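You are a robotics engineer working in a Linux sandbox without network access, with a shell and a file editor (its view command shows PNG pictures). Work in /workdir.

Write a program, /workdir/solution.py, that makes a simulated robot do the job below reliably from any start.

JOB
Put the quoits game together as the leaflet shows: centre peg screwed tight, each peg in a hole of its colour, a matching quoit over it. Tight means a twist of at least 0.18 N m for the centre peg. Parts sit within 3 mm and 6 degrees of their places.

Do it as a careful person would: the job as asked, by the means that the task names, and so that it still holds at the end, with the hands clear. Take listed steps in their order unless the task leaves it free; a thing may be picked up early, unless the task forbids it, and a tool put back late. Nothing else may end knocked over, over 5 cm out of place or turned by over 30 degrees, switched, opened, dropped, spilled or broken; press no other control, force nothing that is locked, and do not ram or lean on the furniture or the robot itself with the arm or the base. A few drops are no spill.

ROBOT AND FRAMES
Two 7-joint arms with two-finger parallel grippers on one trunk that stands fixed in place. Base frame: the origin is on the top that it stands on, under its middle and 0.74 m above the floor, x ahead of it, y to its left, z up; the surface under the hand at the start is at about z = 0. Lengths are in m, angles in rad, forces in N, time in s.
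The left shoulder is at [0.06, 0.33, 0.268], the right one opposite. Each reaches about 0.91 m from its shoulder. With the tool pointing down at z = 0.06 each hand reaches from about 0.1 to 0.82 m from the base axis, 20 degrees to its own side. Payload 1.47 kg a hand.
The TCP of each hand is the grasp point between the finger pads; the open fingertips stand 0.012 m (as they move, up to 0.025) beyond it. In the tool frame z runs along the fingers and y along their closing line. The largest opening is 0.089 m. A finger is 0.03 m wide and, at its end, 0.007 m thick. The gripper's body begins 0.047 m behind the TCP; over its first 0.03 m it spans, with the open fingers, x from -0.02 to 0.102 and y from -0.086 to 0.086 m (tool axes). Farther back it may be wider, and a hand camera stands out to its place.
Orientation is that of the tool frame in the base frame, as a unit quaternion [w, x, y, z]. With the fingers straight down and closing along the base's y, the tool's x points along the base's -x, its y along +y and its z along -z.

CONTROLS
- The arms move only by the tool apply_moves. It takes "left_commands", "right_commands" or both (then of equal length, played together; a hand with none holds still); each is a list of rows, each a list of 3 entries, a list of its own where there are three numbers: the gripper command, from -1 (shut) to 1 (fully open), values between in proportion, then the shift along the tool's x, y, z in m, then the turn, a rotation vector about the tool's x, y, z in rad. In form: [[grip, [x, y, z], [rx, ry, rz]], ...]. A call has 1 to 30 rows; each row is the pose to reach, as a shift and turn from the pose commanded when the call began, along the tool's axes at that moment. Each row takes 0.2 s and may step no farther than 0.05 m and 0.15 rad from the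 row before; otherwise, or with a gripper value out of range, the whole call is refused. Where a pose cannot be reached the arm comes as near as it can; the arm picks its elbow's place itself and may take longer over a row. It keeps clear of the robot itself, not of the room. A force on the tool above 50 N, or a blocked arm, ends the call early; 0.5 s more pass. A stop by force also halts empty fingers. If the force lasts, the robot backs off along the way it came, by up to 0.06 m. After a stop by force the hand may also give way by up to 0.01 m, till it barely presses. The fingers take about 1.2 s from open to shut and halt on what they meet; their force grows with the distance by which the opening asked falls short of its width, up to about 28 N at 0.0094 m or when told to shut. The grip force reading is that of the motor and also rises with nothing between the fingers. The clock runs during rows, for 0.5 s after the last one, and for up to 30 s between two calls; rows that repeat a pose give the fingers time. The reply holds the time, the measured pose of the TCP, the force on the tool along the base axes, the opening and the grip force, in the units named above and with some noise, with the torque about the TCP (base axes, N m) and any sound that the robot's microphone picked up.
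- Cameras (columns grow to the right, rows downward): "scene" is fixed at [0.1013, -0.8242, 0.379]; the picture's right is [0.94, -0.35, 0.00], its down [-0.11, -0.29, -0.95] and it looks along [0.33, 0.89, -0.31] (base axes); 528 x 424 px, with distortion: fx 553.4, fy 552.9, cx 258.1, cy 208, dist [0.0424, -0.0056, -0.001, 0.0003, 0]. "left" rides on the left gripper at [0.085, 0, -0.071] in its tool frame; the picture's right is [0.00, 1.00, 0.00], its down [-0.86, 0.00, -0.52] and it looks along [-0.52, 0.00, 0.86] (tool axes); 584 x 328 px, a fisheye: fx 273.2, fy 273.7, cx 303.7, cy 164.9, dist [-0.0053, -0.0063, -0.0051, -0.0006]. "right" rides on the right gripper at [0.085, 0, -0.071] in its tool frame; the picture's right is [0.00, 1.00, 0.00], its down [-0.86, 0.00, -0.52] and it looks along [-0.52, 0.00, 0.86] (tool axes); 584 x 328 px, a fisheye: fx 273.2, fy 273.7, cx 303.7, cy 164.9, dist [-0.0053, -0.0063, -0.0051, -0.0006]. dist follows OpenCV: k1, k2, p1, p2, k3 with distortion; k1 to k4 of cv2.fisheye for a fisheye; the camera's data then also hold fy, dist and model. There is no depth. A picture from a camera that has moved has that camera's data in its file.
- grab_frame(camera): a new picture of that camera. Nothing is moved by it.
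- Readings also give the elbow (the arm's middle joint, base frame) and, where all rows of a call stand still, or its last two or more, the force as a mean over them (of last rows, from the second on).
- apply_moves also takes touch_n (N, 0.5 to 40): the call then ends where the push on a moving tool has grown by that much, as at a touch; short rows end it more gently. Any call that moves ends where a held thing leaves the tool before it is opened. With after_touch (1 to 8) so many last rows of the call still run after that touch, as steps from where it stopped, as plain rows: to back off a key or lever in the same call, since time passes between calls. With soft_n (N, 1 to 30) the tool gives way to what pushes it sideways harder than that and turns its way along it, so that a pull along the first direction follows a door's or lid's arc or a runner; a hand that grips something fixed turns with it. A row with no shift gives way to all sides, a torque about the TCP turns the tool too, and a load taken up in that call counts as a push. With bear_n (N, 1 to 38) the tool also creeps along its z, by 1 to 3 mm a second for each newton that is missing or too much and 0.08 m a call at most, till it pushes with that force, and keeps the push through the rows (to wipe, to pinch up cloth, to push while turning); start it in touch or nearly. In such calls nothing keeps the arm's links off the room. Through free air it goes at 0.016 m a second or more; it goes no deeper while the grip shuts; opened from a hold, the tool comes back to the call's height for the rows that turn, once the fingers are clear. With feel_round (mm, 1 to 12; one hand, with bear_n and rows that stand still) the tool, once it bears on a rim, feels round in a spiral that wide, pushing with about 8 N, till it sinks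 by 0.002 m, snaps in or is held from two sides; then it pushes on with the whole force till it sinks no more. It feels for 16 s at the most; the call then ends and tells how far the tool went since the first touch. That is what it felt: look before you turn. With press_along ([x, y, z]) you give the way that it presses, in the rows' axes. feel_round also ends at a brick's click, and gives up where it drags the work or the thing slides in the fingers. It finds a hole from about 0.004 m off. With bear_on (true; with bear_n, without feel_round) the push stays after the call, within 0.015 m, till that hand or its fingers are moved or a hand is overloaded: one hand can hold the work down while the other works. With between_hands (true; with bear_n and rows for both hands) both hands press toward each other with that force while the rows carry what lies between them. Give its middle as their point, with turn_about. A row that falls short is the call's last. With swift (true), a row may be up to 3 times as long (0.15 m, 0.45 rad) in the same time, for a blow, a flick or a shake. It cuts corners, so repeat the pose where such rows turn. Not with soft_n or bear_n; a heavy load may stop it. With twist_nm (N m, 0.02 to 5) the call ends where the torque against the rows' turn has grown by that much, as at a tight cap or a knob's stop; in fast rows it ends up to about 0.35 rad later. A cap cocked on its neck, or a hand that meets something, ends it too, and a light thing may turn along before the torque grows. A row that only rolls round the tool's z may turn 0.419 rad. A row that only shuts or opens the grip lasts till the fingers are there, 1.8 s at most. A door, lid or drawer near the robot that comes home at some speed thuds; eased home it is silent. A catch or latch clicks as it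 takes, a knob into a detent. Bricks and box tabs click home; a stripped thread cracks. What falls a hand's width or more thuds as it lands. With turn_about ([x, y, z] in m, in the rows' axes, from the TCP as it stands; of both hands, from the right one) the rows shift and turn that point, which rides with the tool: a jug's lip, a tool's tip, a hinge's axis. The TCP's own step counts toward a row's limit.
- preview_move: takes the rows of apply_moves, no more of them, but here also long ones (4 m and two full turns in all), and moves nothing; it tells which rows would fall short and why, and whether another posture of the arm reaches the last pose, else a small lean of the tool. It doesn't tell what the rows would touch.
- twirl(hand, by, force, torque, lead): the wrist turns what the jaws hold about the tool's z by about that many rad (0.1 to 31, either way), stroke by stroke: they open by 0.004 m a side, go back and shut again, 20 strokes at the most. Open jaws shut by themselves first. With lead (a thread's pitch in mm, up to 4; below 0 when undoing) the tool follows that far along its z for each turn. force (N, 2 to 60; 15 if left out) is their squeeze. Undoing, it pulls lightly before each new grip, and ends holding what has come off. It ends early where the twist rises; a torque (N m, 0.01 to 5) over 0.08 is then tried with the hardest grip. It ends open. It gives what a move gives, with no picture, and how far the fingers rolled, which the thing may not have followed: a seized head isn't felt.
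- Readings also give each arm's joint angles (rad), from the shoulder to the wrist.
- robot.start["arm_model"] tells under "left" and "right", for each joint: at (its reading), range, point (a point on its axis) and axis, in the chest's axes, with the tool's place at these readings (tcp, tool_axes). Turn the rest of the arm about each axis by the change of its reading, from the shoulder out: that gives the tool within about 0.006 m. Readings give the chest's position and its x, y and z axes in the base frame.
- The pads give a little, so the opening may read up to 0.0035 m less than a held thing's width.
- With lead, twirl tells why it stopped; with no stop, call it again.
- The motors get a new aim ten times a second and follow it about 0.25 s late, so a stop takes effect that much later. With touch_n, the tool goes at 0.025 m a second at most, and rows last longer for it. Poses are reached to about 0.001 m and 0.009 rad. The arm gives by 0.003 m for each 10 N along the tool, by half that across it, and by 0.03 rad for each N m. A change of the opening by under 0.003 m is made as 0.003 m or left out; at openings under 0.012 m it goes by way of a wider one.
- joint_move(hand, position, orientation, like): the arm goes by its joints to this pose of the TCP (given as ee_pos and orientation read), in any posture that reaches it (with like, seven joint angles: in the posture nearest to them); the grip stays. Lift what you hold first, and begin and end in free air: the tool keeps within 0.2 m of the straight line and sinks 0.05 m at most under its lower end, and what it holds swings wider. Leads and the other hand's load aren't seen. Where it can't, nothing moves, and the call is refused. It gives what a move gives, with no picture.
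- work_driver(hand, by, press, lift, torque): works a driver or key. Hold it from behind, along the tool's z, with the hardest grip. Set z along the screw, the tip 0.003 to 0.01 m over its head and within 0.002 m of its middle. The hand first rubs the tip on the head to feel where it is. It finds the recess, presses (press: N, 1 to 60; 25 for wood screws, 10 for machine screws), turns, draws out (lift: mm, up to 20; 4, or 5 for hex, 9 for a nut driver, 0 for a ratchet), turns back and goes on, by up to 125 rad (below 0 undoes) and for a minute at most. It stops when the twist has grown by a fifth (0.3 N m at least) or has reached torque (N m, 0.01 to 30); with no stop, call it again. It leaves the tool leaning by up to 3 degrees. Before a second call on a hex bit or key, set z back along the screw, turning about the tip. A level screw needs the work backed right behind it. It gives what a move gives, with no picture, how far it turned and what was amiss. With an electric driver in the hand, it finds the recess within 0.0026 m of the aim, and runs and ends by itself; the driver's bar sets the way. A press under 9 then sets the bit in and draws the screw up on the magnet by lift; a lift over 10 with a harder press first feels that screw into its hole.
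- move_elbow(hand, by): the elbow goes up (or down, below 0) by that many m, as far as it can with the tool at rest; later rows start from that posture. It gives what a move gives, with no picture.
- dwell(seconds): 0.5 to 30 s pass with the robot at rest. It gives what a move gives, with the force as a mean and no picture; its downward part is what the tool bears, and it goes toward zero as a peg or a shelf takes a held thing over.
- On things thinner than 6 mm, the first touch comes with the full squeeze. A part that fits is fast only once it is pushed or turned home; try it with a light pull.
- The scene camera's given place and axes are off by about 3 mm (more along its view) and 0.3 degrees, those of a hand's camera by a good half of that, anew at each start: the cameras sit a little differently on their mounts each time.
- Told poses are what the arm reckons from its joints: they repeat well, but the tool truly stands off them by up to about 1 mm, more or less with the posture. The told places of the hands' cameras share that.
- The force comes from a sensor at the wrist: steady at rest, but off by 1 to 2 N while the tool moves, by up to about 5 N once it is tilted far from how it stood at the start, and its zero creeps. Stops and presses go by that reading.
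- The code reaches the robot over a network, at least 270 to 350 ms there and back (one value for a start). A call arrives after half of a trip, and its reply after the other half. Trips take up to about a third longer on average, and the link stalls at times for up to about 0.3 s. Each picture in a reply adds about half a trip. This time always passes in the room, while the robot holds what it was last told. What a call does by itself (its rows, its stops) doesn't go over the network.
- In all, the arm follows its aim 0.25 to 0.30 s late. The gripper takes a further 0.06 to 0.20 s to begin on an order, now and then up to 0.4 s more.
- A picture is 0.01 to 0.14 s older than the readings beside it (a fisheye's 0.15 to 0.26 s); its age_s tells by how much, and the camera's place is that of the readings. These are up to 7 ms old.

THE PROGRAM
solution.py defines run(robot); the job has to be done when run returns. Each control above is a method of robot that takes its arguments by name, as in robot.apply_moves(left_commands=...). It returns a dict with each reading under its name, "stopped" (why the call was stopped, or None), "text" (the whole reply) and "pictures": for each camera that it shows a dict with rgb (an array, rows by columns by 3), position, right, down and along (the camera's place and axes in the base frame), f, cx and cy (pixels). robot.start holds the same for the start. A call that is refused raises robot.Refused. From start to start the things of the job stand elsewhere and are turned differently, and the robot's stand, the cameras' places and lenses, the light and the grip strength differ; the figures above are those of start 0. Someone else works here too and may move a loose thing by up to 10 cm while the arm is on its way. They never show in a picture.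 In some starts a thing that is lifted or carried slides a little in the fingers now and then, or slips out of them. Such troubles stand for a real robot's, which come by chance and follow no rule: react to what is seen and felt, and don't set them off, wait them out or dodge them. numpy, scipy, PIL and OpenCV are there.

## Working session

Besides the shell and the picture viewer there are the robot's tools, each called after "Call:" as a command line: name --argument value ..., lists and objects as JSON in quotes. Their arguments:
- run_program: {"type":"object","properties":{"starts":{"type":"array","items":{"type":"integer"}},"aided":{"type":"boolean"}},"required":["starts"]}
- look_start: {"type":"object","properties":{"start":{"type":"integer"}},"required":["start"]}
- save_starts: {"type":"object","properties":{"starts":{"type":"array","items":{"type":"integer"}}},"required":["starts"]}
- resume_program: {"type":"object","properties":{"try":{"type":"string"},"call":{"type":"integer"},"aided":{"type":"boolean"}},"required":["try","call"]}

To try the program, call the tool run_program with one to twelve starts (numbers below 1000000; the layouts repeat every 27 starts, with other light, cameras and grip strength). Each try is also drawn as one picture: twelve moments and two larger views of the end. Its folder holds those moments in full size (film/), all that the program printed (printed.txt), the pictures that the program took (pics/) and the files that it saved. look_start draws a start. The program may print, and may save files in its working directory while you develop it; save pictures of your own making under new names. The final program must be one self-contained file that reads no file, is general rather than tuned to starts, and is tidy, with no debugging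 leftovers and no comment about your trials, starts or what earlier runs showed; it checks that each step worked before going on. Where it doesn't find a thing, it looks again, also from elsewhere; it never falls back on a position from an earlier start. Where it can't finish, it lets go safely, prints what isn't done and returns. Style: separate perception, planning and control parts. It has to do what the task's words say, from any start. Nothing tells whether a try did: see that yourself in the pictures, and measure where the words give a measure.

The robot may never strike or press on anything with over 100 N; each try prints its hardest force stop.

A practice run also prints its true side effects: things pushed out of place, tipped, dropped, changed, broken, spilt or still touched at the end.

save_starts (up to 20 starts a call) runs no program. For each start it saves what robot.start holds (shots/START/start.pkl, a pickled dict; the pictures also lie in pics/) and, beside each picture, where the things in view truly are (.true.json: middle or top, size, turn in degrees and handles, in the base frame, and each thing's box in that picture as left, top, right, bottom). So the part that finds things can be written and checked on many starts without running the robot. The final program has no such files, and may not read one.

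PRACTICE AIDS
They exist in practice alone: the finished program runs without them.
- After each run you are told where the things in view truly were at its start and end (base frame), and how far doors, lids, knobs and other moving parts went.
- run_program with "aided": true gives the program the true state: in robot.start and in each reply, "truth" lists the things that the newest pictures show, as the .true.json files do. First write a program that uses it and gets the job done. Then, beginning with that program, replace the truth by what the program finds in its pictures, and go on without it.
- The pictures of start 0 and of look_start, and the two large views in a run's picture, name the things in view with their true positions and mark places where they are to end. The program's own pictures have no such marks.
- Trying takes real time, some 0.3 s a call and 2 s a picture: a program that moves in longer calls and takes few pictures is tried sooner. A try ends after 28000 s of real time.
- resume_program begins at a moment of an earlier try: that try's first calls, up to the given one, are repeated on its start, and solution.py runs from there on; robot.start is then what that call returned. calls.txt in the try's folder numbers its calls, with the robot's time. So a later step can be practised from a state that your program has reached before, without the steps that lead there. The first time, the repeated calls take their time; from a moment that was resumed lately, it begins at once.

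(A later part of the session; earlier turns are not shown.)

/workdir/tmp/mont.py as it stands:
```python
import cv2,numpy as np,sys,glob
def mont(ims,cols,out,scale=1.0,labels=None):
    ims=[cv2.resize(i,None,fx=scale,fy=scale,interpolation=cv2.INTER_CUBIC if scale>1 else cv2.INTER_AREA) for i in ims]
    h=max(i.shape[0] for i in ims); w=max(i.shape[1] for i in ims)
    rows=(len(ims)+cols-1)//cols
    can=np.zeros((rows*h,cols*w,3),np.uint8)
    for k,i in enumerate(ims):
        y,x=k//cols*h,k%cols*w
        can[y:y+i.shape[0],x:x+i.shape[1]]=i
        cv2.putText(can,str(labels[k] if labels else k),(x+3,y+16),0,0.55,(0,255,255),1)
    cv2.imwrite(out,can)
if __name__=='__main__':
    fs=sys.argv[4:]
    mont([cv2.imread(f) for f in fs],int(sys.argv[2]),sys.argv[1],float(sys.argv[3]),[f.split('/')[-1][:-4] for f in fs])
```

Call:
run_program --starts '[21,2,9,16]' --aided true

```text
start 21: the program ran to its end; ended at 728 s after 314 calls; force stops 0; side effects: quoit ring blue is still touched; picture: runs/013_start21/film.png
truly, at the start (base frame, m): lower bar middle [0.3, 0.02, 0.016], turned -92.0 degrees; upper bar middle [0.189, 0.266, 0.01], turned 97.0 degrees; blue peg middle [0.372, 0.402, 0.055], turned -100.0 degrees; blue quoit middle [0.413, -0.134, 0.007], turned 6.0 degrees; red peg middle [0.363, 0.353, 0.055], turned -100.0 degrees; red quoit middle [0.345, -0.402, 0.007], turned -68.0 degrees; red peg middle [0.354, 0.304, 0.055], turned -100.0 degrees; red quoit middle [0.431, 0.051, 0.007], turned -90.0 degrees; blue peg middle [0.345, 0.255, 0.055], turned -100.0 degrees; blue quoit middle [0.193, -0.192, 0.007], turned -138.0 degrees; centre peg middle [0.456, 0.217, 0.014], turned -116.0 degrees; leaflet middle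 [0.624, 0.081, 0.133], turned -90.0 degrees; peg holder middle [0.358, 0.328, 0.011], turned -100.0 degrees
truly, at the end (base frame, m): lower bar middle [0.301, 0.013, 0.016], turned -84.0 degrees; upper bar middle [0.301, 0.013, 0.01], turned 6.0 degrees; blue peg middle [0.194, 0.002, 0.053], turned 175.0 degrees; blue quoit middle [0.4, 0.552, 0.144], turned 131.0 degrees; red peg middle [0.312, -0.095, 0.053], turned -170.0 degrees; red quoit middle [0.345, -0.402, 0.007], turned -68.0 degrees; red peg middle [0.291, 0.12, 0.053], turned -140.0 degrees; red quoit middle [0.575, 0.423, 0.007], turned -63.0 degrees; blue peg middle [0.408, 0.024, 0.053], turned -125.0 degrees; blue quoit middle [0.193, -0.192, 0.007], turned -138.0 degrees; peg holder middle [0.358, 0.328, 0.011], turned -100.0 degrees
 p55 c278]   took True 0.0122 27.5
[ 625  897 p55 c278]  BRING [[0.407, 0.023], [0.194, 0.002]]
[ 628  904 p56 c281]   in hand 0.49 d [-10.2, 1.0, 9.0] rot [-0.8, 1.6, -0.7] origin moved [-9.9, 1.6, 10.0] [1.2,3.1,-14.5]t0/2.0
[ 628  905 p56 c281]   track lb[-0.4,0.2,0.0]y-0.2 h[6.8,-0.4,0.0]y-0.4
[ 628  905 p56 c281]   seat False [-0.4,0.2,0.0]y-0.1 [407.2, 24.1]
[ 637  921 p57 c285]   in hand 0.54 d [-7.8, -1.0, 6.1] rot [0.7, 3.6, 0.3] origin moved [-5.4, -1.5, 7.3] [1.8,4.7,-23.2]t2/3.4
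[ 637  922 p57 c285]   track lb[-0.7,-0.8,0.0]y-0.5 ub[-0.7,-0.8,0.0]y-0.3
[ 640  926 p57 c286]   q [ 1.8  0.2 -0.3  2.  -0.5  1.5  2.5]
[ 645  937 p58 c288]   in hand 0.48 d [-2.6, 0.1, -2.6] rot [0.2, 4.3, -0.4] origin moved [0.5, 0.2, -0.3] [0.6,2.6,-23.3]t5/4.3
[ 645  937 p58 c288]   seat True [-0.7,-0.8,0.0]y-0.3 [193.6, 1.5]
[ 651  946 p58 c290]    touch False [-0.4, 0.6, -8.7] F [-1.9, -0.1, -0.4]
Trouble: the blue quoit found nothing to rest on
[ 657  957 p58 c291] PUT BACK
[ 657  957 p58 c291]  BRING [[0.3, 0.55]]
[ 664  972 p59 c295]   in hand 0.58 d [-0.3, -0.3, -0.2] rot [-0.5, 0.7, -0.5] origin moved [-0.1, 0.4, 0.4] [-1.6,-0.1,-23.1]t10/1.3
[ 664  972 p59 c295]   track h[-0.5,-0.3,0.0]y-0.5
[ 668  977 p59 c296]   q [-0.1  0.1 -0.4  2.2 -0.4  1.4  2.5]
[ 678  994 p59 c298]    touch False [0.2, -0.3, -15.2] F [-4.6, -0.8, -0.1]
[ 684 1006 p60 c300]   track h[-0.5,-0.5,-0.0]y-0.4
Trouble: the blue quoit does not come to rest on the table
[ 684 1006 p60 c300] PUT BACK
[ 684 1006 p60 c300]  BRING [[0.35, 0.55]]
[ 687 1012 p61 c302]   in hand 0.60 d [4.9, 0.1, 4.1] rot [0.5, -6.3, 0.1] origin moved [0.4, -0.3, 0.0] [-1.8,-0.7,-22.5]t11/6.2
[ 687 1012 p61 c302]   track h[1.6,-0.7,-0.0]y-0.3
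[ 689 1015 p61 c303]   q [-0.3  0.3  0.   2.  -0.6  1.5  2.5]
[ 700 1033 p61 c305]    touch False [-0.0, 0.1, -14.4] F [-5.1, -1.8, -0.3]
[ 706 1045 p62 c307]   track 
Trouble: the blue quoit does not come to rest on the table
[ 706 1045 p62 c307] PUT BACK
[ 706 1045 p62 c307]  BRING [[0.4, 0.55]]
[ 708 1050 p63 c309]   in hand 0.58 d [-10.7, -0.2, -1.6] rot [0.1, 11.2, -0.2] origin moved [-1.8, -0.2, 3.7] [-4.6,0.4,-26.7]t5/11.1
[ 708 1050 p63 c309]   track h[1.1,-0.5,-0.0]y-3.2
[ 711 1054 p63 c310]   q [-0.3  0.2 -0.   2.  -0.5  1.4  2.4]
[ 721 1071 p63 c312]    touch False [-0.1, 0.3, -15.2] F [-4.0, -0.9, -0.7]
[ 727 1084 p64 c314]   track h[-0.9,-0.5,-0.0]y-0.5
Trouble: the blue quoit does not come to rest on the table
[ 727 1084 p64 c314] CAPPED
[ 727 1084 p64 c314] END

start 2: the program ran to its end; ended at 104 s after 37 calls; force stops 0; side effects: none; picture: runs/013_start2/film.png
truly, at the start (base frame, m): lower bar middle [0.302, 0.098, 0.016], turned -53.0 degrees; upper bar middle [0.413, 0.556, 0.01], turned 27.0 degrees; blue peg middle [0.612, 0.514, 0.055], turned -144.0 degrees; blue quoit middle [0.383, 0.208, 0.007], turned 22.0 degrees; red peg middle [0.572, 0.484, 0.055], turned -144.0 degrees; red quoit middle [0.107, 0.102, 0.007], turned 167.0 degrees; red peg middle [0.532, 0.455, 0.055], turned -144.0 degrees; red quoit middle [0.323, 0.348, 0.007], turned -116.0 degrees; blue peg middle [0.492, 0.425, 0.055], turned -144.0 degrees; blue quoit middle [0.132, -0.147, 0.007], turned -120.0 degrees; centre peg middle [0.529, 0.285, 0.014], turned -165.0 degrees; leaflet middle [0.617, -0.01, 0.133], turned -138.0 degrees; peg holder middle [0.552, 0.469, 0.011], turned -144.0 degrees
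truly, at the end (base frame, m): lower bar middle [0.274, 0.028, 0.016], turned 105.0 degrees; upper bar middle [0.413, 0.556, 0.01], turned 27.0 degrees; blue peg middle [0.612, 0.514, 0.055], turned -144.0 degrees; blue quoit middle [0.383, 0.208, 0.007], turned 22.0 degrees; red peg middle [0.572, 0.484, 0.055], turned -144.0 degrees; red quoit middle [0.107, 0.102, 0.007], turned 167.0 degrees; red peg middle [0.532, 0.455, 0.055], turned -144.0 degrees; red quoit middle [0.323, 0.348, 0.007], turned -116.0 degrees; blue peg middle [0.492, 0.425, 0.055], turned -144.0 degrees; blue quoit middle [0.132, -0.147, 0.007], turned -120.0 degrees; centre peg middle [0.529, 0.285, 0.014], turned -165.0 degrees; leaflet middle [0.617, -0.01, 0.133], turned -138.0 degrees
[   8   22 p8 c9]   stock 9 missing []
[   8   24 p8 c9] survey: missing [] mounts {'left': ([1.3, 1.9, -0.3], [-1.1, -0.2, -0.6]), 'right': ([-1.1, -0.2, 1.2], [0.7, 0.4, 0.8])} 
      lb[0.299 0.099] ub[0.412 0.556] cp[0.53  0.286]L rp[0.531 0.455] rp[0.57  0.484] bp[0.61  0.513] bp[0.492 0.423] rq[0.322 0.35 ] rq[0.106 0.099] bq[0.381 0.209] bq[ 0.134 -0.149] h[0.547 0.468]
[   8   30 p8 c9] site [0.275 0.025] 105.0
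[   8   30 p8 c9] TAKE lower bar right cost 0.7 at [0.299 0.099 0.01 ] tilt 0 q [ 1.1  0.2 -0.   2.   0.   0.9  2.1]
[  25   46 p9 c13]   track rq[-2.8,-1.6,0.0] bq[-1.4,1.1,0.0] lb[-2.0,-0.7,-0.0]y0.6
[  37   58 p9 c17]   took True 0.0448 26.9
[  37   58 p9 c17]  BRING [[0.275, 0.025]]
[  41   66 p10 c19]   in hand 0.91 d [-1.9, 0.4, 0.0] rot [-0.1, 0.1, -0.2] origin moved [-1.8, 0.3, -0.1] [0.3,-2.8,-0.2]y0.1
[  41   66 p10 c19]   track bq[-1.5,-3.0,0.0]
[  43   68 p10 c20]   q [ 0.9 -0.1  0.1  2.5  0.   0.8 -0.9]
[  51   79 p10 c22]    touch True [-0.4, 0.2, -0.2] F [-0.3, 0.1, -1.7]
[  51   79 p10 c22]   let go at [274.6, 25.2, -0.2] F [-0.3, 0.1, -1.7]
[  54   84 p11 c25]   track bq[-1.4,-3.1,0.0] lb[-0.0,-1.7,0.0]y0.1
[  54   84 p11 c25] TAKE upper bar left cost 2.3 at [0.412 0.556 0.01 ] tilt 0 q [-0.6 -0.2  0.   2.5 -0.   0.8 -0.1]
Trouble: the right arm finds no free way
[  61   95 p11 c27] TAKE upper bar left cost 2.4 at [0.412 0.556 0.01 ] tilt 0 q [-0.6 -0.2  0.   2.5 -0.   0.8 -0.1]
Trouble: the right arm finds no free way
[  69  107 p11 c29] TAKE upper bar left cost 2.4 at [0.412 0.556 0.01 ] tilt 0 q [-0.6 -0.2  0.   2.5 -0.   0.8 -0.1]
Trouble: the right arm finds no free way
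[  77  120 p11 c31] TAKE upper bar left cost 2.4 at [0.412 0.556 0.01 ] tilt 0 q [-0.6 -0.2  0.   2.5 -0.   0.8 -0.1]
Trouble: the right arm finds no free way
[  86  134 p11 c33] TAKE upper bar left cost 2.4 at [0.412 0.556 0.01 ] tilt 0 q [-0.6 -0.2  0.   2.5 -0.   0.8 -0.1]
Trouble: the right arm finds no free way
[  95  147 p11 c35] TAKE upper bar left cost 2.4 at [0.412 0.556 0.01 ] tilt 0 q [-0.6 -0.2  0.   2.5 -0.   0.8 -0.1]
Trouble: the right arm finds no free way
[ 103  160 p11 c37] CAPPED
[ 103  160 p11 c37] END

start 9: the program ran to its end; ended at 155 s after 57 calls; force stops 0; side effects: none; picture: runs/013_start9/film.png
truly, at the start (base frame, m): lower bar middle [0.43, 0.142, 0.016], turned -126.0 degrees; upper bar middle [0.291, 0.436, 0.01], turned 77.0 degrees; blue peg middle [0.6, 0.439, 0.055], turned -131.0 degrees; blue quoit middle [0.249, 0.179, 0.007], turned -30.0 degrees; red peg middle [0.567, 0.402, 0.055], turned -131.0 degrees; red quoit middle [0.1, 0.125, 0.007], turned -118.0 degrees; red peg middle [0.534, 0.364, 0.055], turned -131.0 degrees; red quoit middle [0.411, 0.27, 0.007], turned 48.0 degrees; blue peg middle [0.501, 0.326, 0.055], turned -131.0 degrees; blue quoit middle [0.166, -0.171, 0.007], turned -123.0 degrees; centre peg middle [0.733, 0.448, 0.014], turned 110.0 degrees; leaflet middle [0.649, 0.053, 0.133], turned -140.0 degrees; peg holder middle [0.55, 0.383, 0.011], turned -131.0 degrees
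truly, at the end (base frame, m): lower bar middle [0.326, -0.047, 0.016], turned -120.0 degrees; upper bar middle [0.326, -0.047, 0.01], turned -30.0 degrees; blue peg middle [0.6, 0.439, 0.055], turned -131.0 degrees; blue quoit middle [0.249, 0.179, 0.007], turned -30.0 degrees; red peg middle [0.567, 0.402, 0.055], turned -131.0 degrees; red quoit middle [0.1, 0.125, 0.007], turned -118.0 degrees; red peg middle [0.534, 0.364, 0.055], turned -131.0 degrees; red quoit middle [0.411, 0.27, 0.007], turned 48.0 degrees; blue peg middle [0.501, 0.326, 0.055], turned -131.0 degrees; blue quoit middle [0.166, -0.171, 0.007], turned -123.0 degrees; centre peg middle [0.733, 0.448, 0.014], turned 110.0 degrees; leaflet middle [0.649, 0.053, 0.133], turned -140.0 degrees
KE lower bar left cost 0.7 at [0.43 0.14 0.01] tilt 0 q [ 0.6 -0.1  0.   2.4  0.   0.8  1.5]
Trouble: the right arm finds no free way
[  48   83 p8 c15] TAKE lower bar left cost 0.8 at [0.43 0.14 0.01] tilt 0 q [ 0.6 -0.1  0.   2.4  0.   0.8  1.5]
Trouble: the right arm finds no free way
[  56   95 p8 c17] TAKE lower bar left cost 0.8 at [0.43 0.14 0.01] tilt 0 q [ 0.6 -0.1  0.   2.4  0.   0.8  1.5]
Trouble: the right arm finds no free way
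[  64  107 p8 c19] TAKE lower bar right cost 0.8 at [0.43 0.14 0.01] tilt 0 q [ 0.9  0.4 -0.   1.8  0.   0.9 -0. ]
[  72  116 p9 c22]   track bq[-2.0,-1.0,0.0] lb[-1.0,-1.6,0.0]y-0.3
[  84  129 p9 c26]   took True 0.0451 27.2
[  84  129 p9 c26]  BRING [[0.325, -0.05]]
[  87  135 p10 c28]   in hand 0.90 d [-1.4, 0.4, 0.0] rot [0.5, -0.2, 0.2] origin moved [-1.4, 0.3, 0.1] [-0.7,-2.8,-0.1]y-0.3t0/0.8
[  87  135 p10 c28]   track 
[  89  137 p10 c29]   q [ 0.8 -0.3  0.   2.6 -0.   0.8 -0.3]
[  97  149 p10 c31]    touch True [0.0, -0.3, 0.2] F [0.0, -0.3, -1.8]
[  97  149 p10 c31]   let go at [325.0, -50.3, 0.2] F [0.0, -0.3, -1.8]
[ 100  154 p11 c34]   track lb[-0.6,-1.3,0.0]y-0.3
[ 100  155 p11 c34] TAKE upper bar right cost 2.9 at [0.291 0.436 0.01 ] tilt 22 q [ 1.3  0.7 -0.   1.4  0.1  0.6 -0.1]
[ 109  164 p12 c38]   track rq[0.6,-1.1,0.0] h[0.7,-0.6,-0.0]y-0.1 ub[-0.7,-1.1,0.0]y-0.4
[ 122  179 p12 c42]   took True 0.0451 27.3
[ 122  179 p12 c42]  BRING [[0.325, -0.049]]
[ 126  188 p13 c45]   in hand 0.85 d [0.0, 1.1, 0.0] rot [-0.4, 0.0, -0.1] origin moved [0.1, 1.4, -0.0] [-1.0,-0.9,0.8]y0.5
[ 126  188 p13 c45]   track rq[-0.8,-5.1,0.0] bq[-2.3,-1.9,0.0] lb[-0.9,-0.3,-0.0]y-0.1
[ 128  190 p13 c46]   q [ 1.  -0.1  0.2  2.5 -0.5  0.9  2. ]
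[ 133  198 p14 c48]   in hand 0.98 d [0.4, -0.1, 0.2] rot [-0.2, 0.0, -0.0] origin moved [0.5, 0.1, 0.1] [-1.1,-1.2,0.0]y-0.1t1/0.3
[ 133  199 p14 c48]   seat True [-0.6,-0.7,0.0]y-0.2 [325.4, -48.7]
[ 142  211 p14 c51]    touch True [0.3, 0.5, 0.3] F [0.1, -0.4, 0.7]
[ 143  214 p14 c52]    press True [0.1, 0.3, 0.2]
[ 143  214 p14 c52]   let go at [325.4, -48.4, 0.2] F [-0.1, -0.5, 1.1]
[ 147  220 p15 c55]   seat True [-0.5,-1.5,0.0]y-0.2 [325.5, -48.5]
[ 147  220 p15 c55]   seated upper bar 1.00 off [0.1, 0.3] lean 0.0 [-0.5,-1.2,0.0]y-0.2
[ 147  220 p15 c55] SHIFT centre peg
[ 147  220 p15 c55] TAKE centre peg left cost 1.6 at [0.736 0.446 0.014] tilt 45 q [-0.6  1.   0.4  1.   0.5  1.3 -1.9]
Trouble: the right arm finds no free way
[ 155  233 p15 c57] CAPPED
[ 155  233 p15 c57] END

start 16: the program ran to its end; ended at 1080 s after 524 calls; force stops 0; side effects: quoit ring red is still touched; picture: runs/013_start16/film.png
truly, at the start (base frame, m): lower bar middle [0.193, 0.368, 0.016], turned 144.0 degrees; upper bar middle [0.374, 0.166, 0.01], turned 61.0 degrees; blue peg middle [0.025, 0.167, 0.055], turned 35.0 degrees; blue quoit middle [0.496, 0.404, 0.007], turned -43.0 degrees; red peg middle [0.066, 0.196, 0.055], turned 35.0 degrees; red quoit middle [0.599, 0.559, 0.007], turned -3.0 degrees; red peg middle [0.107, 0.225, 0.055], turned 35.0 degrees; red quoit middle [0.288, 0.536, 0.007], turned 29.0 degrees; blue peg middle [0.147, 0.254, 0.055], turned 35.0 degrees; blue quoit middle [0.473, 0.633, 0.007], turned -40.0 degrees; centre peg middle [0.233, 0.016, 0.014], turned -87.0 degrees
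truly, at the end (base frame, m): lower bar middle [0.36, 0.145, 0.016], turned -178.0 degrees; upper bar middle [0.359, 0.145, 0.01], turned 92.0 degrees; blue peg middle [0.364, 0.037, 0.053], turned 23.0 degrees; blue quoit middle [0.226, -0.055, 0.007], turned -105.0 degrees; red peg middle [0.468, 0.149, 0.053], turned 47.0 degrees; red quoit middle [0.578, 0.272, 0.135], turned -1.0 degrees; red peg middle [0.343, -0.049, 0.009], turned -154.0 degrees; red quoit middle [0.288, 0.536, 0.007], turned 29.0 degrees; blue peg middle [0.355, 0.253, 0.053], turned 36.0 degrees; blue quoit middle [0.473, 0.633, 0.007], turned -40.0 degrees; centre peg middle [0.36, 0.145, 0.079], turned -22.0 degrees
 -0.2, -6.0] F [2.0, -2.5, 1.0]
[ 982 1467 p92 c487]   in hand 0.27 d [-1.3, -0.7, 4.3] rot [1.1, -1.0, 0.2] origin moved [-1.7, -1.4, 3.2] [-1.0,3.8,-12.4]t4/1.4
Trouble: the blue quoit is not seen in the fingers
[ 989 1475 p92 c488] PUT BACK
[ 989 1476 p92 c488]  BRING [[0.225, -0.05]]
[ 995 1485 p93 c491]   in hand 0.61 d [-2.2, -1.6, 6.5] rot [0.8, -1.8, 0.1] origin moved [-3.2, -2.1, 5.3] [-0.9,4.1,-14.6]t5/1.9
[ 995 1485 p93 c491]   track lb[-3.3,0.1,0.0]y0.4 ub[-2.3,0.1,0.0]y2.1 h[-1.7,2.0,-0.0]y0.5
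[ 997 1487 p93 c492]   q [ 1.6  0.7 -0.4  1.5 -0.2  1.8  2.6]
[1008 1499 p93 c494]    touch True [0.3, -0.2, -12.2] F [2.0, -2.3, 1.5]
[1008 1499 p93 c494]   let go at [225.3, -50.2, -12.2] F [2.0, -2.3, 1.5]
[1012 1504 p94 c497]   track lb[-0.4,1.2,0.0]y-0.1 h[-1.7,1.9,-0.0]y0.4 bq[-0.1,0.3,0.0]
[1012 1506 p94 c497] TAKE red quoit left cost 2.7 at [0.603 0.277 0.01 ] tilt 50 q [ 0.7  0.8 -0.4  1.4 -0.6  1.4  2.1]
[1019 1512 p95 c500]   track rq[-0.9,-1.0,0.0]
[1031 1524 p95 c504]   took True 0.0143 23.6
[1031 1524 p95 c504]  BRING [[0.252, 0.143], [0.467, 0.15]]
[1034 1529 p96 c507]   in hand 0.42 d [-8.7, -0.1, 10.1] rot [-0.4, 0.3, -0.3] origin moved [-8.8, 0.2, 10.4] [-1.1,5.0,-14.5]t1/0.5
[1034 1529 p96 c507]   track ub[-0.4,1.8,0.0]y0.3
[1034 1529 p96 c507]   seat True [-1.4,0.1,0.0]y0.2 [465.7, 149.1]
[1036 1531 p96 c508]   q [ 0.7  0.5  0.   1.6 -0.6  1.7  2.5]
[1042 1539 p97 c510]   in hand 0.42 d [-0.4, -1.4, 6.2] rot [1.3, -1.8, 0.6] origin moved [-1.2, -2.5, 4.5] [-3.7,7.6,-18.0]t2/2.3
[1042 1539 p97 c510]   seat True [-0.8,-0.2,0.0]y0.0 [466.4, 148.6]
[1050 1549 p97 c514]    touch False [0.1, -0.3, -8.2] F [2.3, -2.4, 0.4]
Trouble: the red quoit found nothing to rest on
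[1056 1557 p97 c515] PUT BACK
[1056 1557 p97 c515]  BRING [[0.575, 0.275]]
[1058 1561 p98 c517]   in hand 0.52 d [-10.5, 0.8, -2.8] rot [-0.1, 12.1, -0.6] origin moved [-1.6, 1.2, 2.2] [-3.9,5.4,-21.7]t1/12.1
[1058 1561 p98 c517]   track ub[-0.5,0.5,0.0]y1.3
[1060 1566 p99 c519]   in hand 0.53 d [7.3, 0.1, 0.5] rot [-0.8, -7.7, -0.7] origin moved [1.2, 1.0, -3.3] [-1.9,0.2,-18.2]t11/7.9
[1060 1566 p99 c519]   track lb[-1.5,-0.8,0.0]y-0.2 ub[-0.5,-0.8,-0.0]y0.6
[1063 1568 p99 c520]   q [ 0.4  0.9 -0.1  1.  -0.5  1.8  2.4]
[1073 1580 p99 c522]    touch False [0.2, 0.3, -15.1] F [1.6, -2.1, 0.8]
[1079 1588 p100 c524]   track lb[-1.7,0.3,0.0]y-0.4 ub[-0.7,0.3,0.0]y0.8
Trouble: the red quoit does not come to rest on the table
[1079 1588 p100 c524] CAPPED
[1079 1588 p100 c524] END
```

```bash
cd /workdir && cut -c1-170 runs/013_start21/printed.txt | sed -n '4,175p' | grep -v "  q \[" | sed 's/origin moved//; s/\[ */[/' 
```

```text
[8   29 p8 c9] site [0.3   0.021] -92.0
[8   29 p8 c9] SHIFT red quoit
[8   30 p8 c9] TAKE red quoit right cost 1.0 at [0.431 0.052 0.01 ] tilt 50 q [ 1.1  0.6  0.   1.6 -0.8  1.4  2.3]
[27   47 p9 c13]   track lb[-0.5,0.0,0.0]y0.0 bq[-0.7,0.6,0.0] rq[-0.2,1.5,0.0]
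[39   60 p9 c17]   took True 0.0122 28.0
[39   60 p9 c17]  BRING [[0.5, -0.275]]
[42   66 p10 c19]   in hand 0.44 d [-8.2, -1.5, 8.4] rot [0.9, 0.1, 0.8]  [-8.6, -2.2, 9.0] [1.5,-1.6,-12.8]t1/1.1
[42   66 p10 c19]   track rq[-0.1,0.6,0.0]
[55   85 p10 c22]    touch True [0.1, 0.9, -11.7] F [-0.9, 2.5, 0.1]
[55   85 p10 c22]   let go at [500.1, -274.1, -11.7] F [-0.9, 2.5, 0.1]
[59   90 p11 c25]   track rq[0.7,1.2,0.0] rq[-0.0,1.2,0.0]
[59   90 p11 c25] TAKE upper bar right cost 2.0 at [0.189 0.267 0.01 ] tilt 0 q [ 1.3  0.4  0.   1.8 -0.   0.9 -0.3]
[71  102 p12 c30]   track cp[0.4,-0.4,0.3]t92/91.3 h[1.6,0.3,0.0]y-0.5 ub[1.0,0.0,0.0]y-0.8
[83  117 p12 c34]   took True 0.0449 27.9
[83  117 p12 c34]  BRING [[0.3, 0.02]]
[87  125 p13 c37]   in hand 0.88 d [-1.0, -0.6, -0.0] rot [-0.6, -0.5, -0.1]  [-1.2, -0.4, 0.4] [-1.0,0.1,-0.3]y0.1t0/0.9
[87  125 p13 c37]   track bq[-1.1,-0.1,-0.0] lb[-0.7,0.1,0.0]y0.3
[94  136 p14 c40]   in hand 0.97 d [0.0, 0.3, -0.0] rot [0.3, 0.2, 0.2]  [0.1, 0.3, -0.2] [-1.0,-0.3,-0.9]y0.1t1/0.7
[94  136 p14 c40]   seat True [-0.7,-0.1,0.0]y0.3 [299.3, 19.9]
[103  149 p14 c44]    touch True [-0.1, 0.2, 8.2] F [0.1, -0.1, -1.2]
[105  155 p14 c45]    press True [0.3, 0.8, -0.2]
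[105  155 p14 c45]   let go at [299.6, 20.7, -0.2] F [0.2, -0.3, 0.2]
[109  161 p15 c48]   seat True [-0.3,0.7,0.0]y-0.5 [299.7, 20.7]
[109  161 p15 c48]   seated upper bar 1.00 off [-0.3, 0.2] lean 0.0 [-0.5,0.9,0.0]y-0.6
[109  161 p15 c48] SHIFT centre peg
[109  162 p15 c48] TAKE centre peg left cost 1.0 at [0.456 0.217 0.014] tilt 45 q [ 0.7  0.1  0.   2.3 -0.9  1.1  2.4]
[128  181 p15 c56]    JM off [-0.39 -0.    0.39  0.    0.   -0.   -0.  ] [-0.18 -0.01  0.    2.2  -0.66  1.25  1.77]
[132  186 p16 c58]   track h[0.1,0.3,0.0]y-0.3 cp[-0.3,-0.9,0.3]t92/91.3
[144  199 p16 c62]   took True 0.0248 28.1
[144  199 p16 c62]  BRING [[0.425, 0.15]]
[148  209 p17 c64]   in hand 0.57 d [-3.2, 0.3, 3.4] rot [-0.1, 1.2, 0.1]  [-1.8, 0.5, 2.4] [-2.2,3.4,-1.3]t0/1.3
[148  209 p17 c64]   track lb[-2.9,1.1,0.0]y-0.3
[159  225 p17 c67]    touch True [0.8, 0.1, 0.3] F [-5.1, -1.9, 0.6]
[159  225 p17 c67]   let go at [425.8, 150.1, 0.3] F [-5.1, -1.9, 0.6]
[163  231 p18 c70]   track lb[-2.5,1.1,0.0]y-0.2 cp[-4.0,4.5,-0.5]
[163  231 p18 c70] TAKE centre peg left cost 0.3 at [0.424 0.153 0.058] tilt 0 q [ 0.5 -0.2 -0.   2.4 -0.   0.9 -0.3]
[168  237 p19 c73]   track lb[-1.5,0.4,0.0]y-0.5 ub[-1.5,0.4,0.0]y-0.4 cp[-1.6,0.8,-0.5]
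[180  250 p19 c77]   took True 0.0248 27.7
[180  250 p19 c77]  BRING [[0.298, 0.02]]
[181  253 p20 c79]   in hand 0.79 d [0.4, 0.4, 0.0] rot [-0.5, 0.4, -0.0]  [1.0, 1.0, 0.0] [-0.9,0.7,-0.1]
[181  253 p20 c79]   track ub[-1.3,0.6,-0.0]y-0.4 lb[-1.3,0.6,0.0]y-0.5
[188  265 p21 c82]   in hand 0.74 d [0.2, -0.6, 0.0] rot [0.1, -0.2, 0.0]  [-0.1, -0.7, 0.0] [-0.6,1.0,-0.0]t1/0.3
[188  265 p21 c82]   seat True [-1.2,0.5,0.0]y-0.5 [298.8, 20.5]
[193  272 p21 c84]    touch True [0.5, -0.4, 5.1] F [0.3, -0.4, -0.2]
[195  275 p21 c85]    press True [0.9, -0.4, 4.9]
[195  275 p21 c85]   let go at [299.7, 20.1, 24.9] F [0.1, 0.1, 0.0]
[199  280 p22 c88]   seat True [-0.8,-0.2,0.0]y0.2 [299.2, 19.8]
[199  280 p22 c88]   seated centre peg 0.94 off [-0.1, 0.2] lean 2.7 [-2.4,2.2,-4.6]t0/2.7
[199  280 p22 c88] SCREW
[203  285 p23 c91]   track ub[-0.8,-0.5,0.0]y0.3 bq[-1.7,-0.1,0.0] lb[-0.8,-0.5,0.0]y0.1
[213  295 p24 c95]   track ub[-0.1,-1.1,0.0]y0.3
[223  311 p24 c98]    roll 4.40  [301.7, 18.3, 95.9] F [0.9, 1.3, 7.3] M [0.09, -0.07, 0.03] 0.0248
[229  319 p25 c102]   track ub[-0.9,-1.3,0.0]y0.1
[238  333 p25 c105]    roll 4.40  [300.6, 17.9, 96.2] F [-4.0, 4.1, 9.5] M [0.01, -0.05, 0.01] 0.0248
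[245  341 p26 c109]   track ub[-0.7,-1.1,-0.0]y0.1
[254  355 p26 c112]    roll 4.40  [302.8, 16.9, 96.1] F [0.8, 3.3, 9.1] M [0.11, -0.08, 0.02] 0.0248
[261  363 p27 c116]   track ub[-0.6,-1.0,0.0]y-0.2
[270  381 p27 c119]    roll 4.40  [302.4, 16.7, 96.3] F [-0.1, 4.4, 7.8] M [0.0, -0.02, 0.02] 0.0245
[276  389 p28 c123]   track ub[-0.2,-0.9,-0.0]y-0.3
[285  403 p28 c126]    roll 4.40  [302.6, 16.0, 96.5] F [-0.3, 4.0, 8.4] M [0.04, -0.06, 0.01] 0.0248
[292  410 p29 c130]   track ub[-0.2,-1.3,0.0]y-0.5
[301  422 p29 c133]    STOP apply_moves stopped in row 15 (left hand): the torque grew by the amount asked; the commanded pose is now the measured one
[301  422 p29 c133]    roll 4.40 stop [301.3, 14.7, 95.6] F [-1.6, -0.1, -0.5] M [0.03, -0.22, -0.03] 0.0245
[305  427 p30 c137]   track ub[-0.8,-0.6,-0.0]y-0.4 lb[-1.8,-0.6,0.0]y-0.5
[311  434 p30 c140]    roll 0.04  [300.1, 12.7, 96.8] F [-4.0, 3.9, 9.8] M [0.0, -0.01, 0.14] 0.0248
[312  436 p30 c141]    roll 0.04  [300.6, 12.4, 96.8] F [-2.2, 2.2, 8.4] M [0.0, 0.02, 0.11] 0.0248
[314  438 p30 c142]    roll 0.04  [300.8, 12.1, 96.7] F [-2.1, 2.8, 8.3] M [0.03, -0.12, 0.04] 0.0248
[316  441 p30 c143]    roll 0.04  [301.0, 11.9, 96.6] F [-2.4, 1.9, 8.1] M [-0.01, -0.07, 0.16] 0.0248
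[317  444 p30 c144]    roll 0.04  [301.0, 11.9, 96.2] F [-0.9, 0.2, 7.0] M [0.05, -0.12, 0.21] 0.0245
[319  446 p30 c145]    roll 0.04  [301.0, 11.8, 96.1] F [-1.2, 1.4, 8.9] M [-0.03, -0.09, 0.22] 0.0245
[320  449 p30 c146]    roll 0.04  [300.9, 11.8, 96.0] F [-1.6, 1.7, 9.5] M [-0.14, 0.04, 0.25] 0.0248
[322  452 p30 c147]    roll 0.04  [300.9, 11.7, 95.9] F [-0.9, -0.1, 6.6] M [0.01, -0.15, 0.31] 0.0248
[322  452 p30 c147]   twist 0.28
[327  457 p30 c150] TAKE blue peg left cost 0.4 at [0.372 0.401 0.055] tilt 0 q [-0.2 -0.5 -0.   2.6 -0.   1.   0.6]
[331  461 p31 c153]   track h[-1.1,-0.2,0.0]y-0.9 bp[-1.5,-1.2,0.0]
[344  473 p31 c157]   took True 0.0177 28.4
[344  473 p31 c157]  BRING [[0.408, 0.024], [0.193, 0.003]]
[349  481 p32 c160]   in hand 0.90 d [-0.1, 0.8, -0.0] rot [0.2, 1.0, -0.0]  [1.2, 0.5, -0.0] [-1.4,0.0,-0.2]t0/1.2
[349  481 p32 c160]   track lb[-1.9,-0.6,0.0]y-0.1 ub[-0.9,-0.6,0.0]y-0.6
[356  492 p33 c163]   in hand 0.69 d [-0.4, 0.2, 0.0] rot [-0.1, 0.1, 0.0]  [-0.3, 0.4, 0.0] [-2.4,0.4,-0.7]t1/0.2
[356  492 p33 c163]   seat True [-1.0,-0.7,0.0]y-0.7 [191.5, 2.3]
[366  506 p33 c167]    touch True [0.3, -0.7, 0.0] F [-0.9, 0.2, 0.0]
[367  509 p33 c168]    press True [0.2, -0.5, 0.0]
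[367  509 p33 c168]   let go at [191.7, 1.8, 5.0] F [-1.3, 0.3, 0.1]
[371  515 p34 c171]   seat True [-0.8,-0.7,0.0]y-0.5 [191.7, 2.0]
[371  515 p34 c171]   seated blue peg 1.00 off [-0.0, 0.0] lean 0.1 [-1.2,-0.0,-0.0]
[371  515 p34 c171] TAKE blue peg right cost 0.4 at [0.344 0.255 0.055] tilt 0 q [ 1.1  0.7  0.   1.2 -0.   1.3  0.1]
[387  532 p35 c178]   track lb[-1.5,0.9,-0.0]y-0.8 ub[-0.5,-0.1,0.0]y-0.5 h[0.3,0.5,0.0]y-0.2 bp[-0.4,-0.8,0.0]
[400  545 p35 c182]   took True 0.018 28.0
[400  545 p35 c182]  BRING [[0.407, 0.023]]
[402  551 p36 c184]   in hand 0.84 d [-0.1, -0.1, 0.0] rot [-0.1, 0.4, 0.0]  [0.5, -0.1, -0.0] [-0.8,-0.4,0.0]
[402  551 p36 c184]   track lb[-0.7,1.4,0.0]y-0.0 rq[1.4,2.0,0.0] bq[-0.6,0.0,0.0] ub[0.3,0.4,0.0]y-0.6
[410  562 p37 c187]   in hand 0.71 d [-0.8, -0.1, 0.0] rot [-0.1, 0.6, 0.0]  [0.0, 0.1, -0.0] [-1.0,-0.8,0.2]t1/0.4
[410  562 p37 c187]   seat True [-0.1,1.3,0.0]y-1.2 [407.5, 23.4]
[419  576 p37 c191]    touch True [0.5, 0.7, -0.1] F [0.4, -0.2, 0.6]
[421  580 p37 c192]    press True [0.0, 0.1, 0.0]
[421  580 p37 c192]   let go at [407.5, 23.5, 5.0] F [-0.1, -0.8, 1.3]
[425  588 p38 c195]   seat True [-0.5,0.5,0.0]y-0.5 [408.0, 23.9]
[425  588 p38 c195]   seated blue peg 1.00 off [-0.1, 0.0] lean 0.5 [-0.3,-0.4,-0.0]
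[425  588 p38 c195] TAKE red peg left cost 0.6 at [0.363 0.352 0.055] tilt 0 q [-0.1 -0.5 -0.   2.7 -0.   1.   0.7]
[438  602 p39 c201]   track rp[-1.1,-1.5,0.0]
[449  617 p39 c205]   took True 0.0177 28.2
[449  617 p39 c205]  BRING [[0.312, -0.094], [0.289, 0.121]]
[452  625 p40 c207]   in hand 0.95 d [0.2, -0.0, 0.0] rot [-0.2, -0.0, 0.0]  [0.2, 0.3, -0.0] [-1.7,0.5,0.0]
[452  626 p40 c207]   track ub[-0.9,-0.4,0.0]y-0.2 bq[-1.7,0.0,0.0] lb[-0.9,-0.4,0.0]y-0.6
[460  639 p41 c210]   in hand 0.62 d [-0.8, 0.5, 0.0] rot [0.1, 0.5, -0.0]  [-0.1, 0.4, -0.0] [-1.9,0.4,-0.3]
[460  639 p41 c210]   seat True [-1.2,-0.6,0.0]y-0.6 [310.0, -95.1]
[468  653 p41 c213]    touch True [0.0, 0.4, 0.2] F [-0.6, 0.0, 0.5]
[470  656 p41 c214]    press True [-0.2, 0.5, 0.2]
[470  656 p41 c214]   let go at [309.8, -94.6, 5.2] F [-0.7, 0.5, 0.3]
[474  663 p42 c217]   seat True [-0.9,-0.7,0.0]y-0.5 [310.4, -95.2]
[474  663 p42 c217]   seated red peg 1.00 off [-0.0, 0.0] lean 0.3 [-1.7,0.1,-0.0]
[474  663 p42 c217] TAKE red peg left cost 0.8 at [0.353 0.302 0.055] tilt 0 q [ 0.1 -0.6 -0.   2.7 -0.   1.   0.6]
[479  669 p43 c220]   track lb[-1.8,-0.5,0.0]y-0.2 ub[-1.8,-0.5,0.0]y-0.6 h[-0.8,-0.4,0.0]y-0.3 rp[-1.7,-1.5,0.0]
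[491  683 p43 c224]   took True 0.018 27.7
[491  683 p43 c224]  BRING [[0.288, 0.12]]
[493  688 p44 c226]   in hand 0.88 d [-0.4, 0.3, -0.0] rot [-0.1, 0.7, 0.0]  [0.6, 0.4, -0.0] [-2.3,-0.7,0.5]t0/0.8
[493  688 p44 c226]   track ub[-1.2,-0.7,0.0]y-0.2 bq[-1.2,0.2,0.0] h[-0.6,0.5,0.0]y-0.5 lb[-1.2,-0.7,0.0]y-0.4
[500  699 p45 c229]   in hand 0.66 d [-0.3, 0.5, 0.0] rot [0.1, 0.3, -0.0]  [0.0, 0.4, 0.0] [-1.9,-1.0,-0.8]t1/0.2
[500  699 p45 c229]   seat True [-1.5,-1.0,0.0]y-0.4 [289.1, 119.5]
[509  713 p45 c233]    touch True [0.5, -0.5, 0.0] F [-1.0, 0.3, 0.2]
[511  716 p45 c234]    press True [0.6, -0.5, 0.0]
[511  716 p45 c234]   let go at [289.7, 119.0, 5.0] F [-1.1, 0.4, 0.7]
[515  723 p46 c237]   seat True [-1.3,-0.8,0.0]y-0.5 [289.4, 119.7]
[515  723 p46 c237]   seated red peg 1.00 off [-0.0, -0.0] lean 0.3 [-1.7,-0.6,-0.0]
[515  727 p46 c237] TAKE red quoit left cost 3.0 at [ 0.5   -0.271  0.01 ] tilt 50 q [ 1.4  0.9 -0.3  1.3 -0.7  1.   1.8]
[526  740 p47 c241]   track ub[-0.6,-1.6,0.0]y0.9 rq[-0.8,0.0,0.0]
[538  754 p47 c245]   took True 0.0129 28.0
[538  754 p47 c245]  BRING [[0.311, -0.095], [0.29, 0.118]]
[542  761 p48 c248]   in hand 0.42 d [-9.3, -2.3, 8.1] rot [1.3, 2.7, 1.0]  [-8.6, -3.2, 9.7] [-0.5,2.9,-13.1]t1/3.1
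[542  762 p48 c248]   track ub[-0.5,-0.6,0.0]y-0.4 bq[-0.6,-0.3,0.0] lb[-0.5,-0.6,0.0]y-0.6
[549  777 p49 c251]   in hand 0.33 d [-1.0, 0.1, -1.1] rot [-0.2, 1.7, -0.0]  [0.1, 0.2, -0.5] [-0.8,1.5,-12.8]t4/1.5
Trouble: the red quoit is not seen in the fingers
[556  787 p49 c252] PUT BACK
[556  787 p49 c252]  BRING [[0.525, 0.425]]
[560  798 p50 c255]   in hand 0.54 d [-0.4, 1.0, 5.3] rot [-0.7, -2.9, 0.1]  [-2.3, 1.4, 3.6] [-0.1,2.5,-17.4]t3/3.0
[560  798 p50 c255]   track h[-0.7,-0.3,0.0]y-0.6
[574  819 p50 c258]    touch False [-0.1, -0.0, -15.4] F [-5.4, -1.4, 0.0]
[580  831 p51 c260]   track h[-0.5,0.3,0.0]y-0.7
Trouble: the red quoit does not come to rest on the table
[580  831 p51 c260] PUT BACK
[580  831 p51 c260]  BRING [[0.575, 0.425]]
[583  837 p52 c262]   in hand 0.52 d [-2.1, -0.3, -2.5] rot [0.1, 3.9, -0.0]  [0.7, -0.4, -0.7] [1.1,2.9,-15.5]t2/4.1
[583  837 p52 c262]   track 
[595  857 p52 c265]    touch True [0.1, -0.4, -13.4] F [-3.1, -0.3, 0.6]
[595  857 p52 c265]   let go at [575.1, 424.6, -13.4] F [-3.1, -0.3, 0.6]
[599  863 p53 c268]   track 
[599  863 p53 c268]  LOOK AT [0.58 0.42 0.  ]
[603  868 p54 c270]   stock 1 missing []
[603  872 p54 c270] TAKE blue quoit left cost 3.0 at [ 0.412 -0.134  0.01 ] tilt 50 q [ 1.5  0.7 -0.4  1.5 -0.7  1.2  2. ]
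[613  882 p55 c274]   track lb[-0.4,-0.5,0.0]y-0.4 ub[-0.4,-0.5,0.0]y-0.1 bq[-0.1,-0.8,0.0]
[625  897 p55 c278]   took True 0.0122 27.5
[625  897 p55 c278]  BRING [[0.407, 0.023], [0.194, 0.002]]
[628  904 p56 c281]   in hand 0.49 d [-10.2, 1.0, 9.0] rot [-0.8, 1.6, -0.7]  [-9.9, 1.6, 10.0] [1.2,3.1,-14.5]t0/2.0
[628  905 p56 c281]   track lb[-0.4,0.2,0.0]y-0.2 h[6.8,-0.4,0.0]y-0.4
[628  905 p56 c281]   seat False [-0.4,0.2,0.0]y-0.1 [407.2, 24.1]
[637  921 p57 c285]   in hand 0.54 d [-7.8, -1.0, 6.1] rot [0.7, 3.6, 0.3]  [-5.4, -1.5, 7.3] [1.8,4.7,-23.2]t2/3.4
[637  922 p57 c285]   track lb[-0.7,-0.8,0.0]y-0.5 ub[-0.7,-0.8,0.0]y-0.3
[645  937 p58 c288]   in hand 0.48 d [-2.6, 0.1, -2.6] rot [0.2, 4.3, -0.4]  [0.5, 0.2, -0.3] [0.6,2.6,-23.3]t5/4.3
[645  937 p58 c288]   seat True [-0.7,-0.8,0.0]y-0.3 [193.6, 1.5]
```

```bash
cd /workdir/tmp && python3 lg.py 013_start21 10,55,56,57,58,59 3 600
```

```text
(no output)
```

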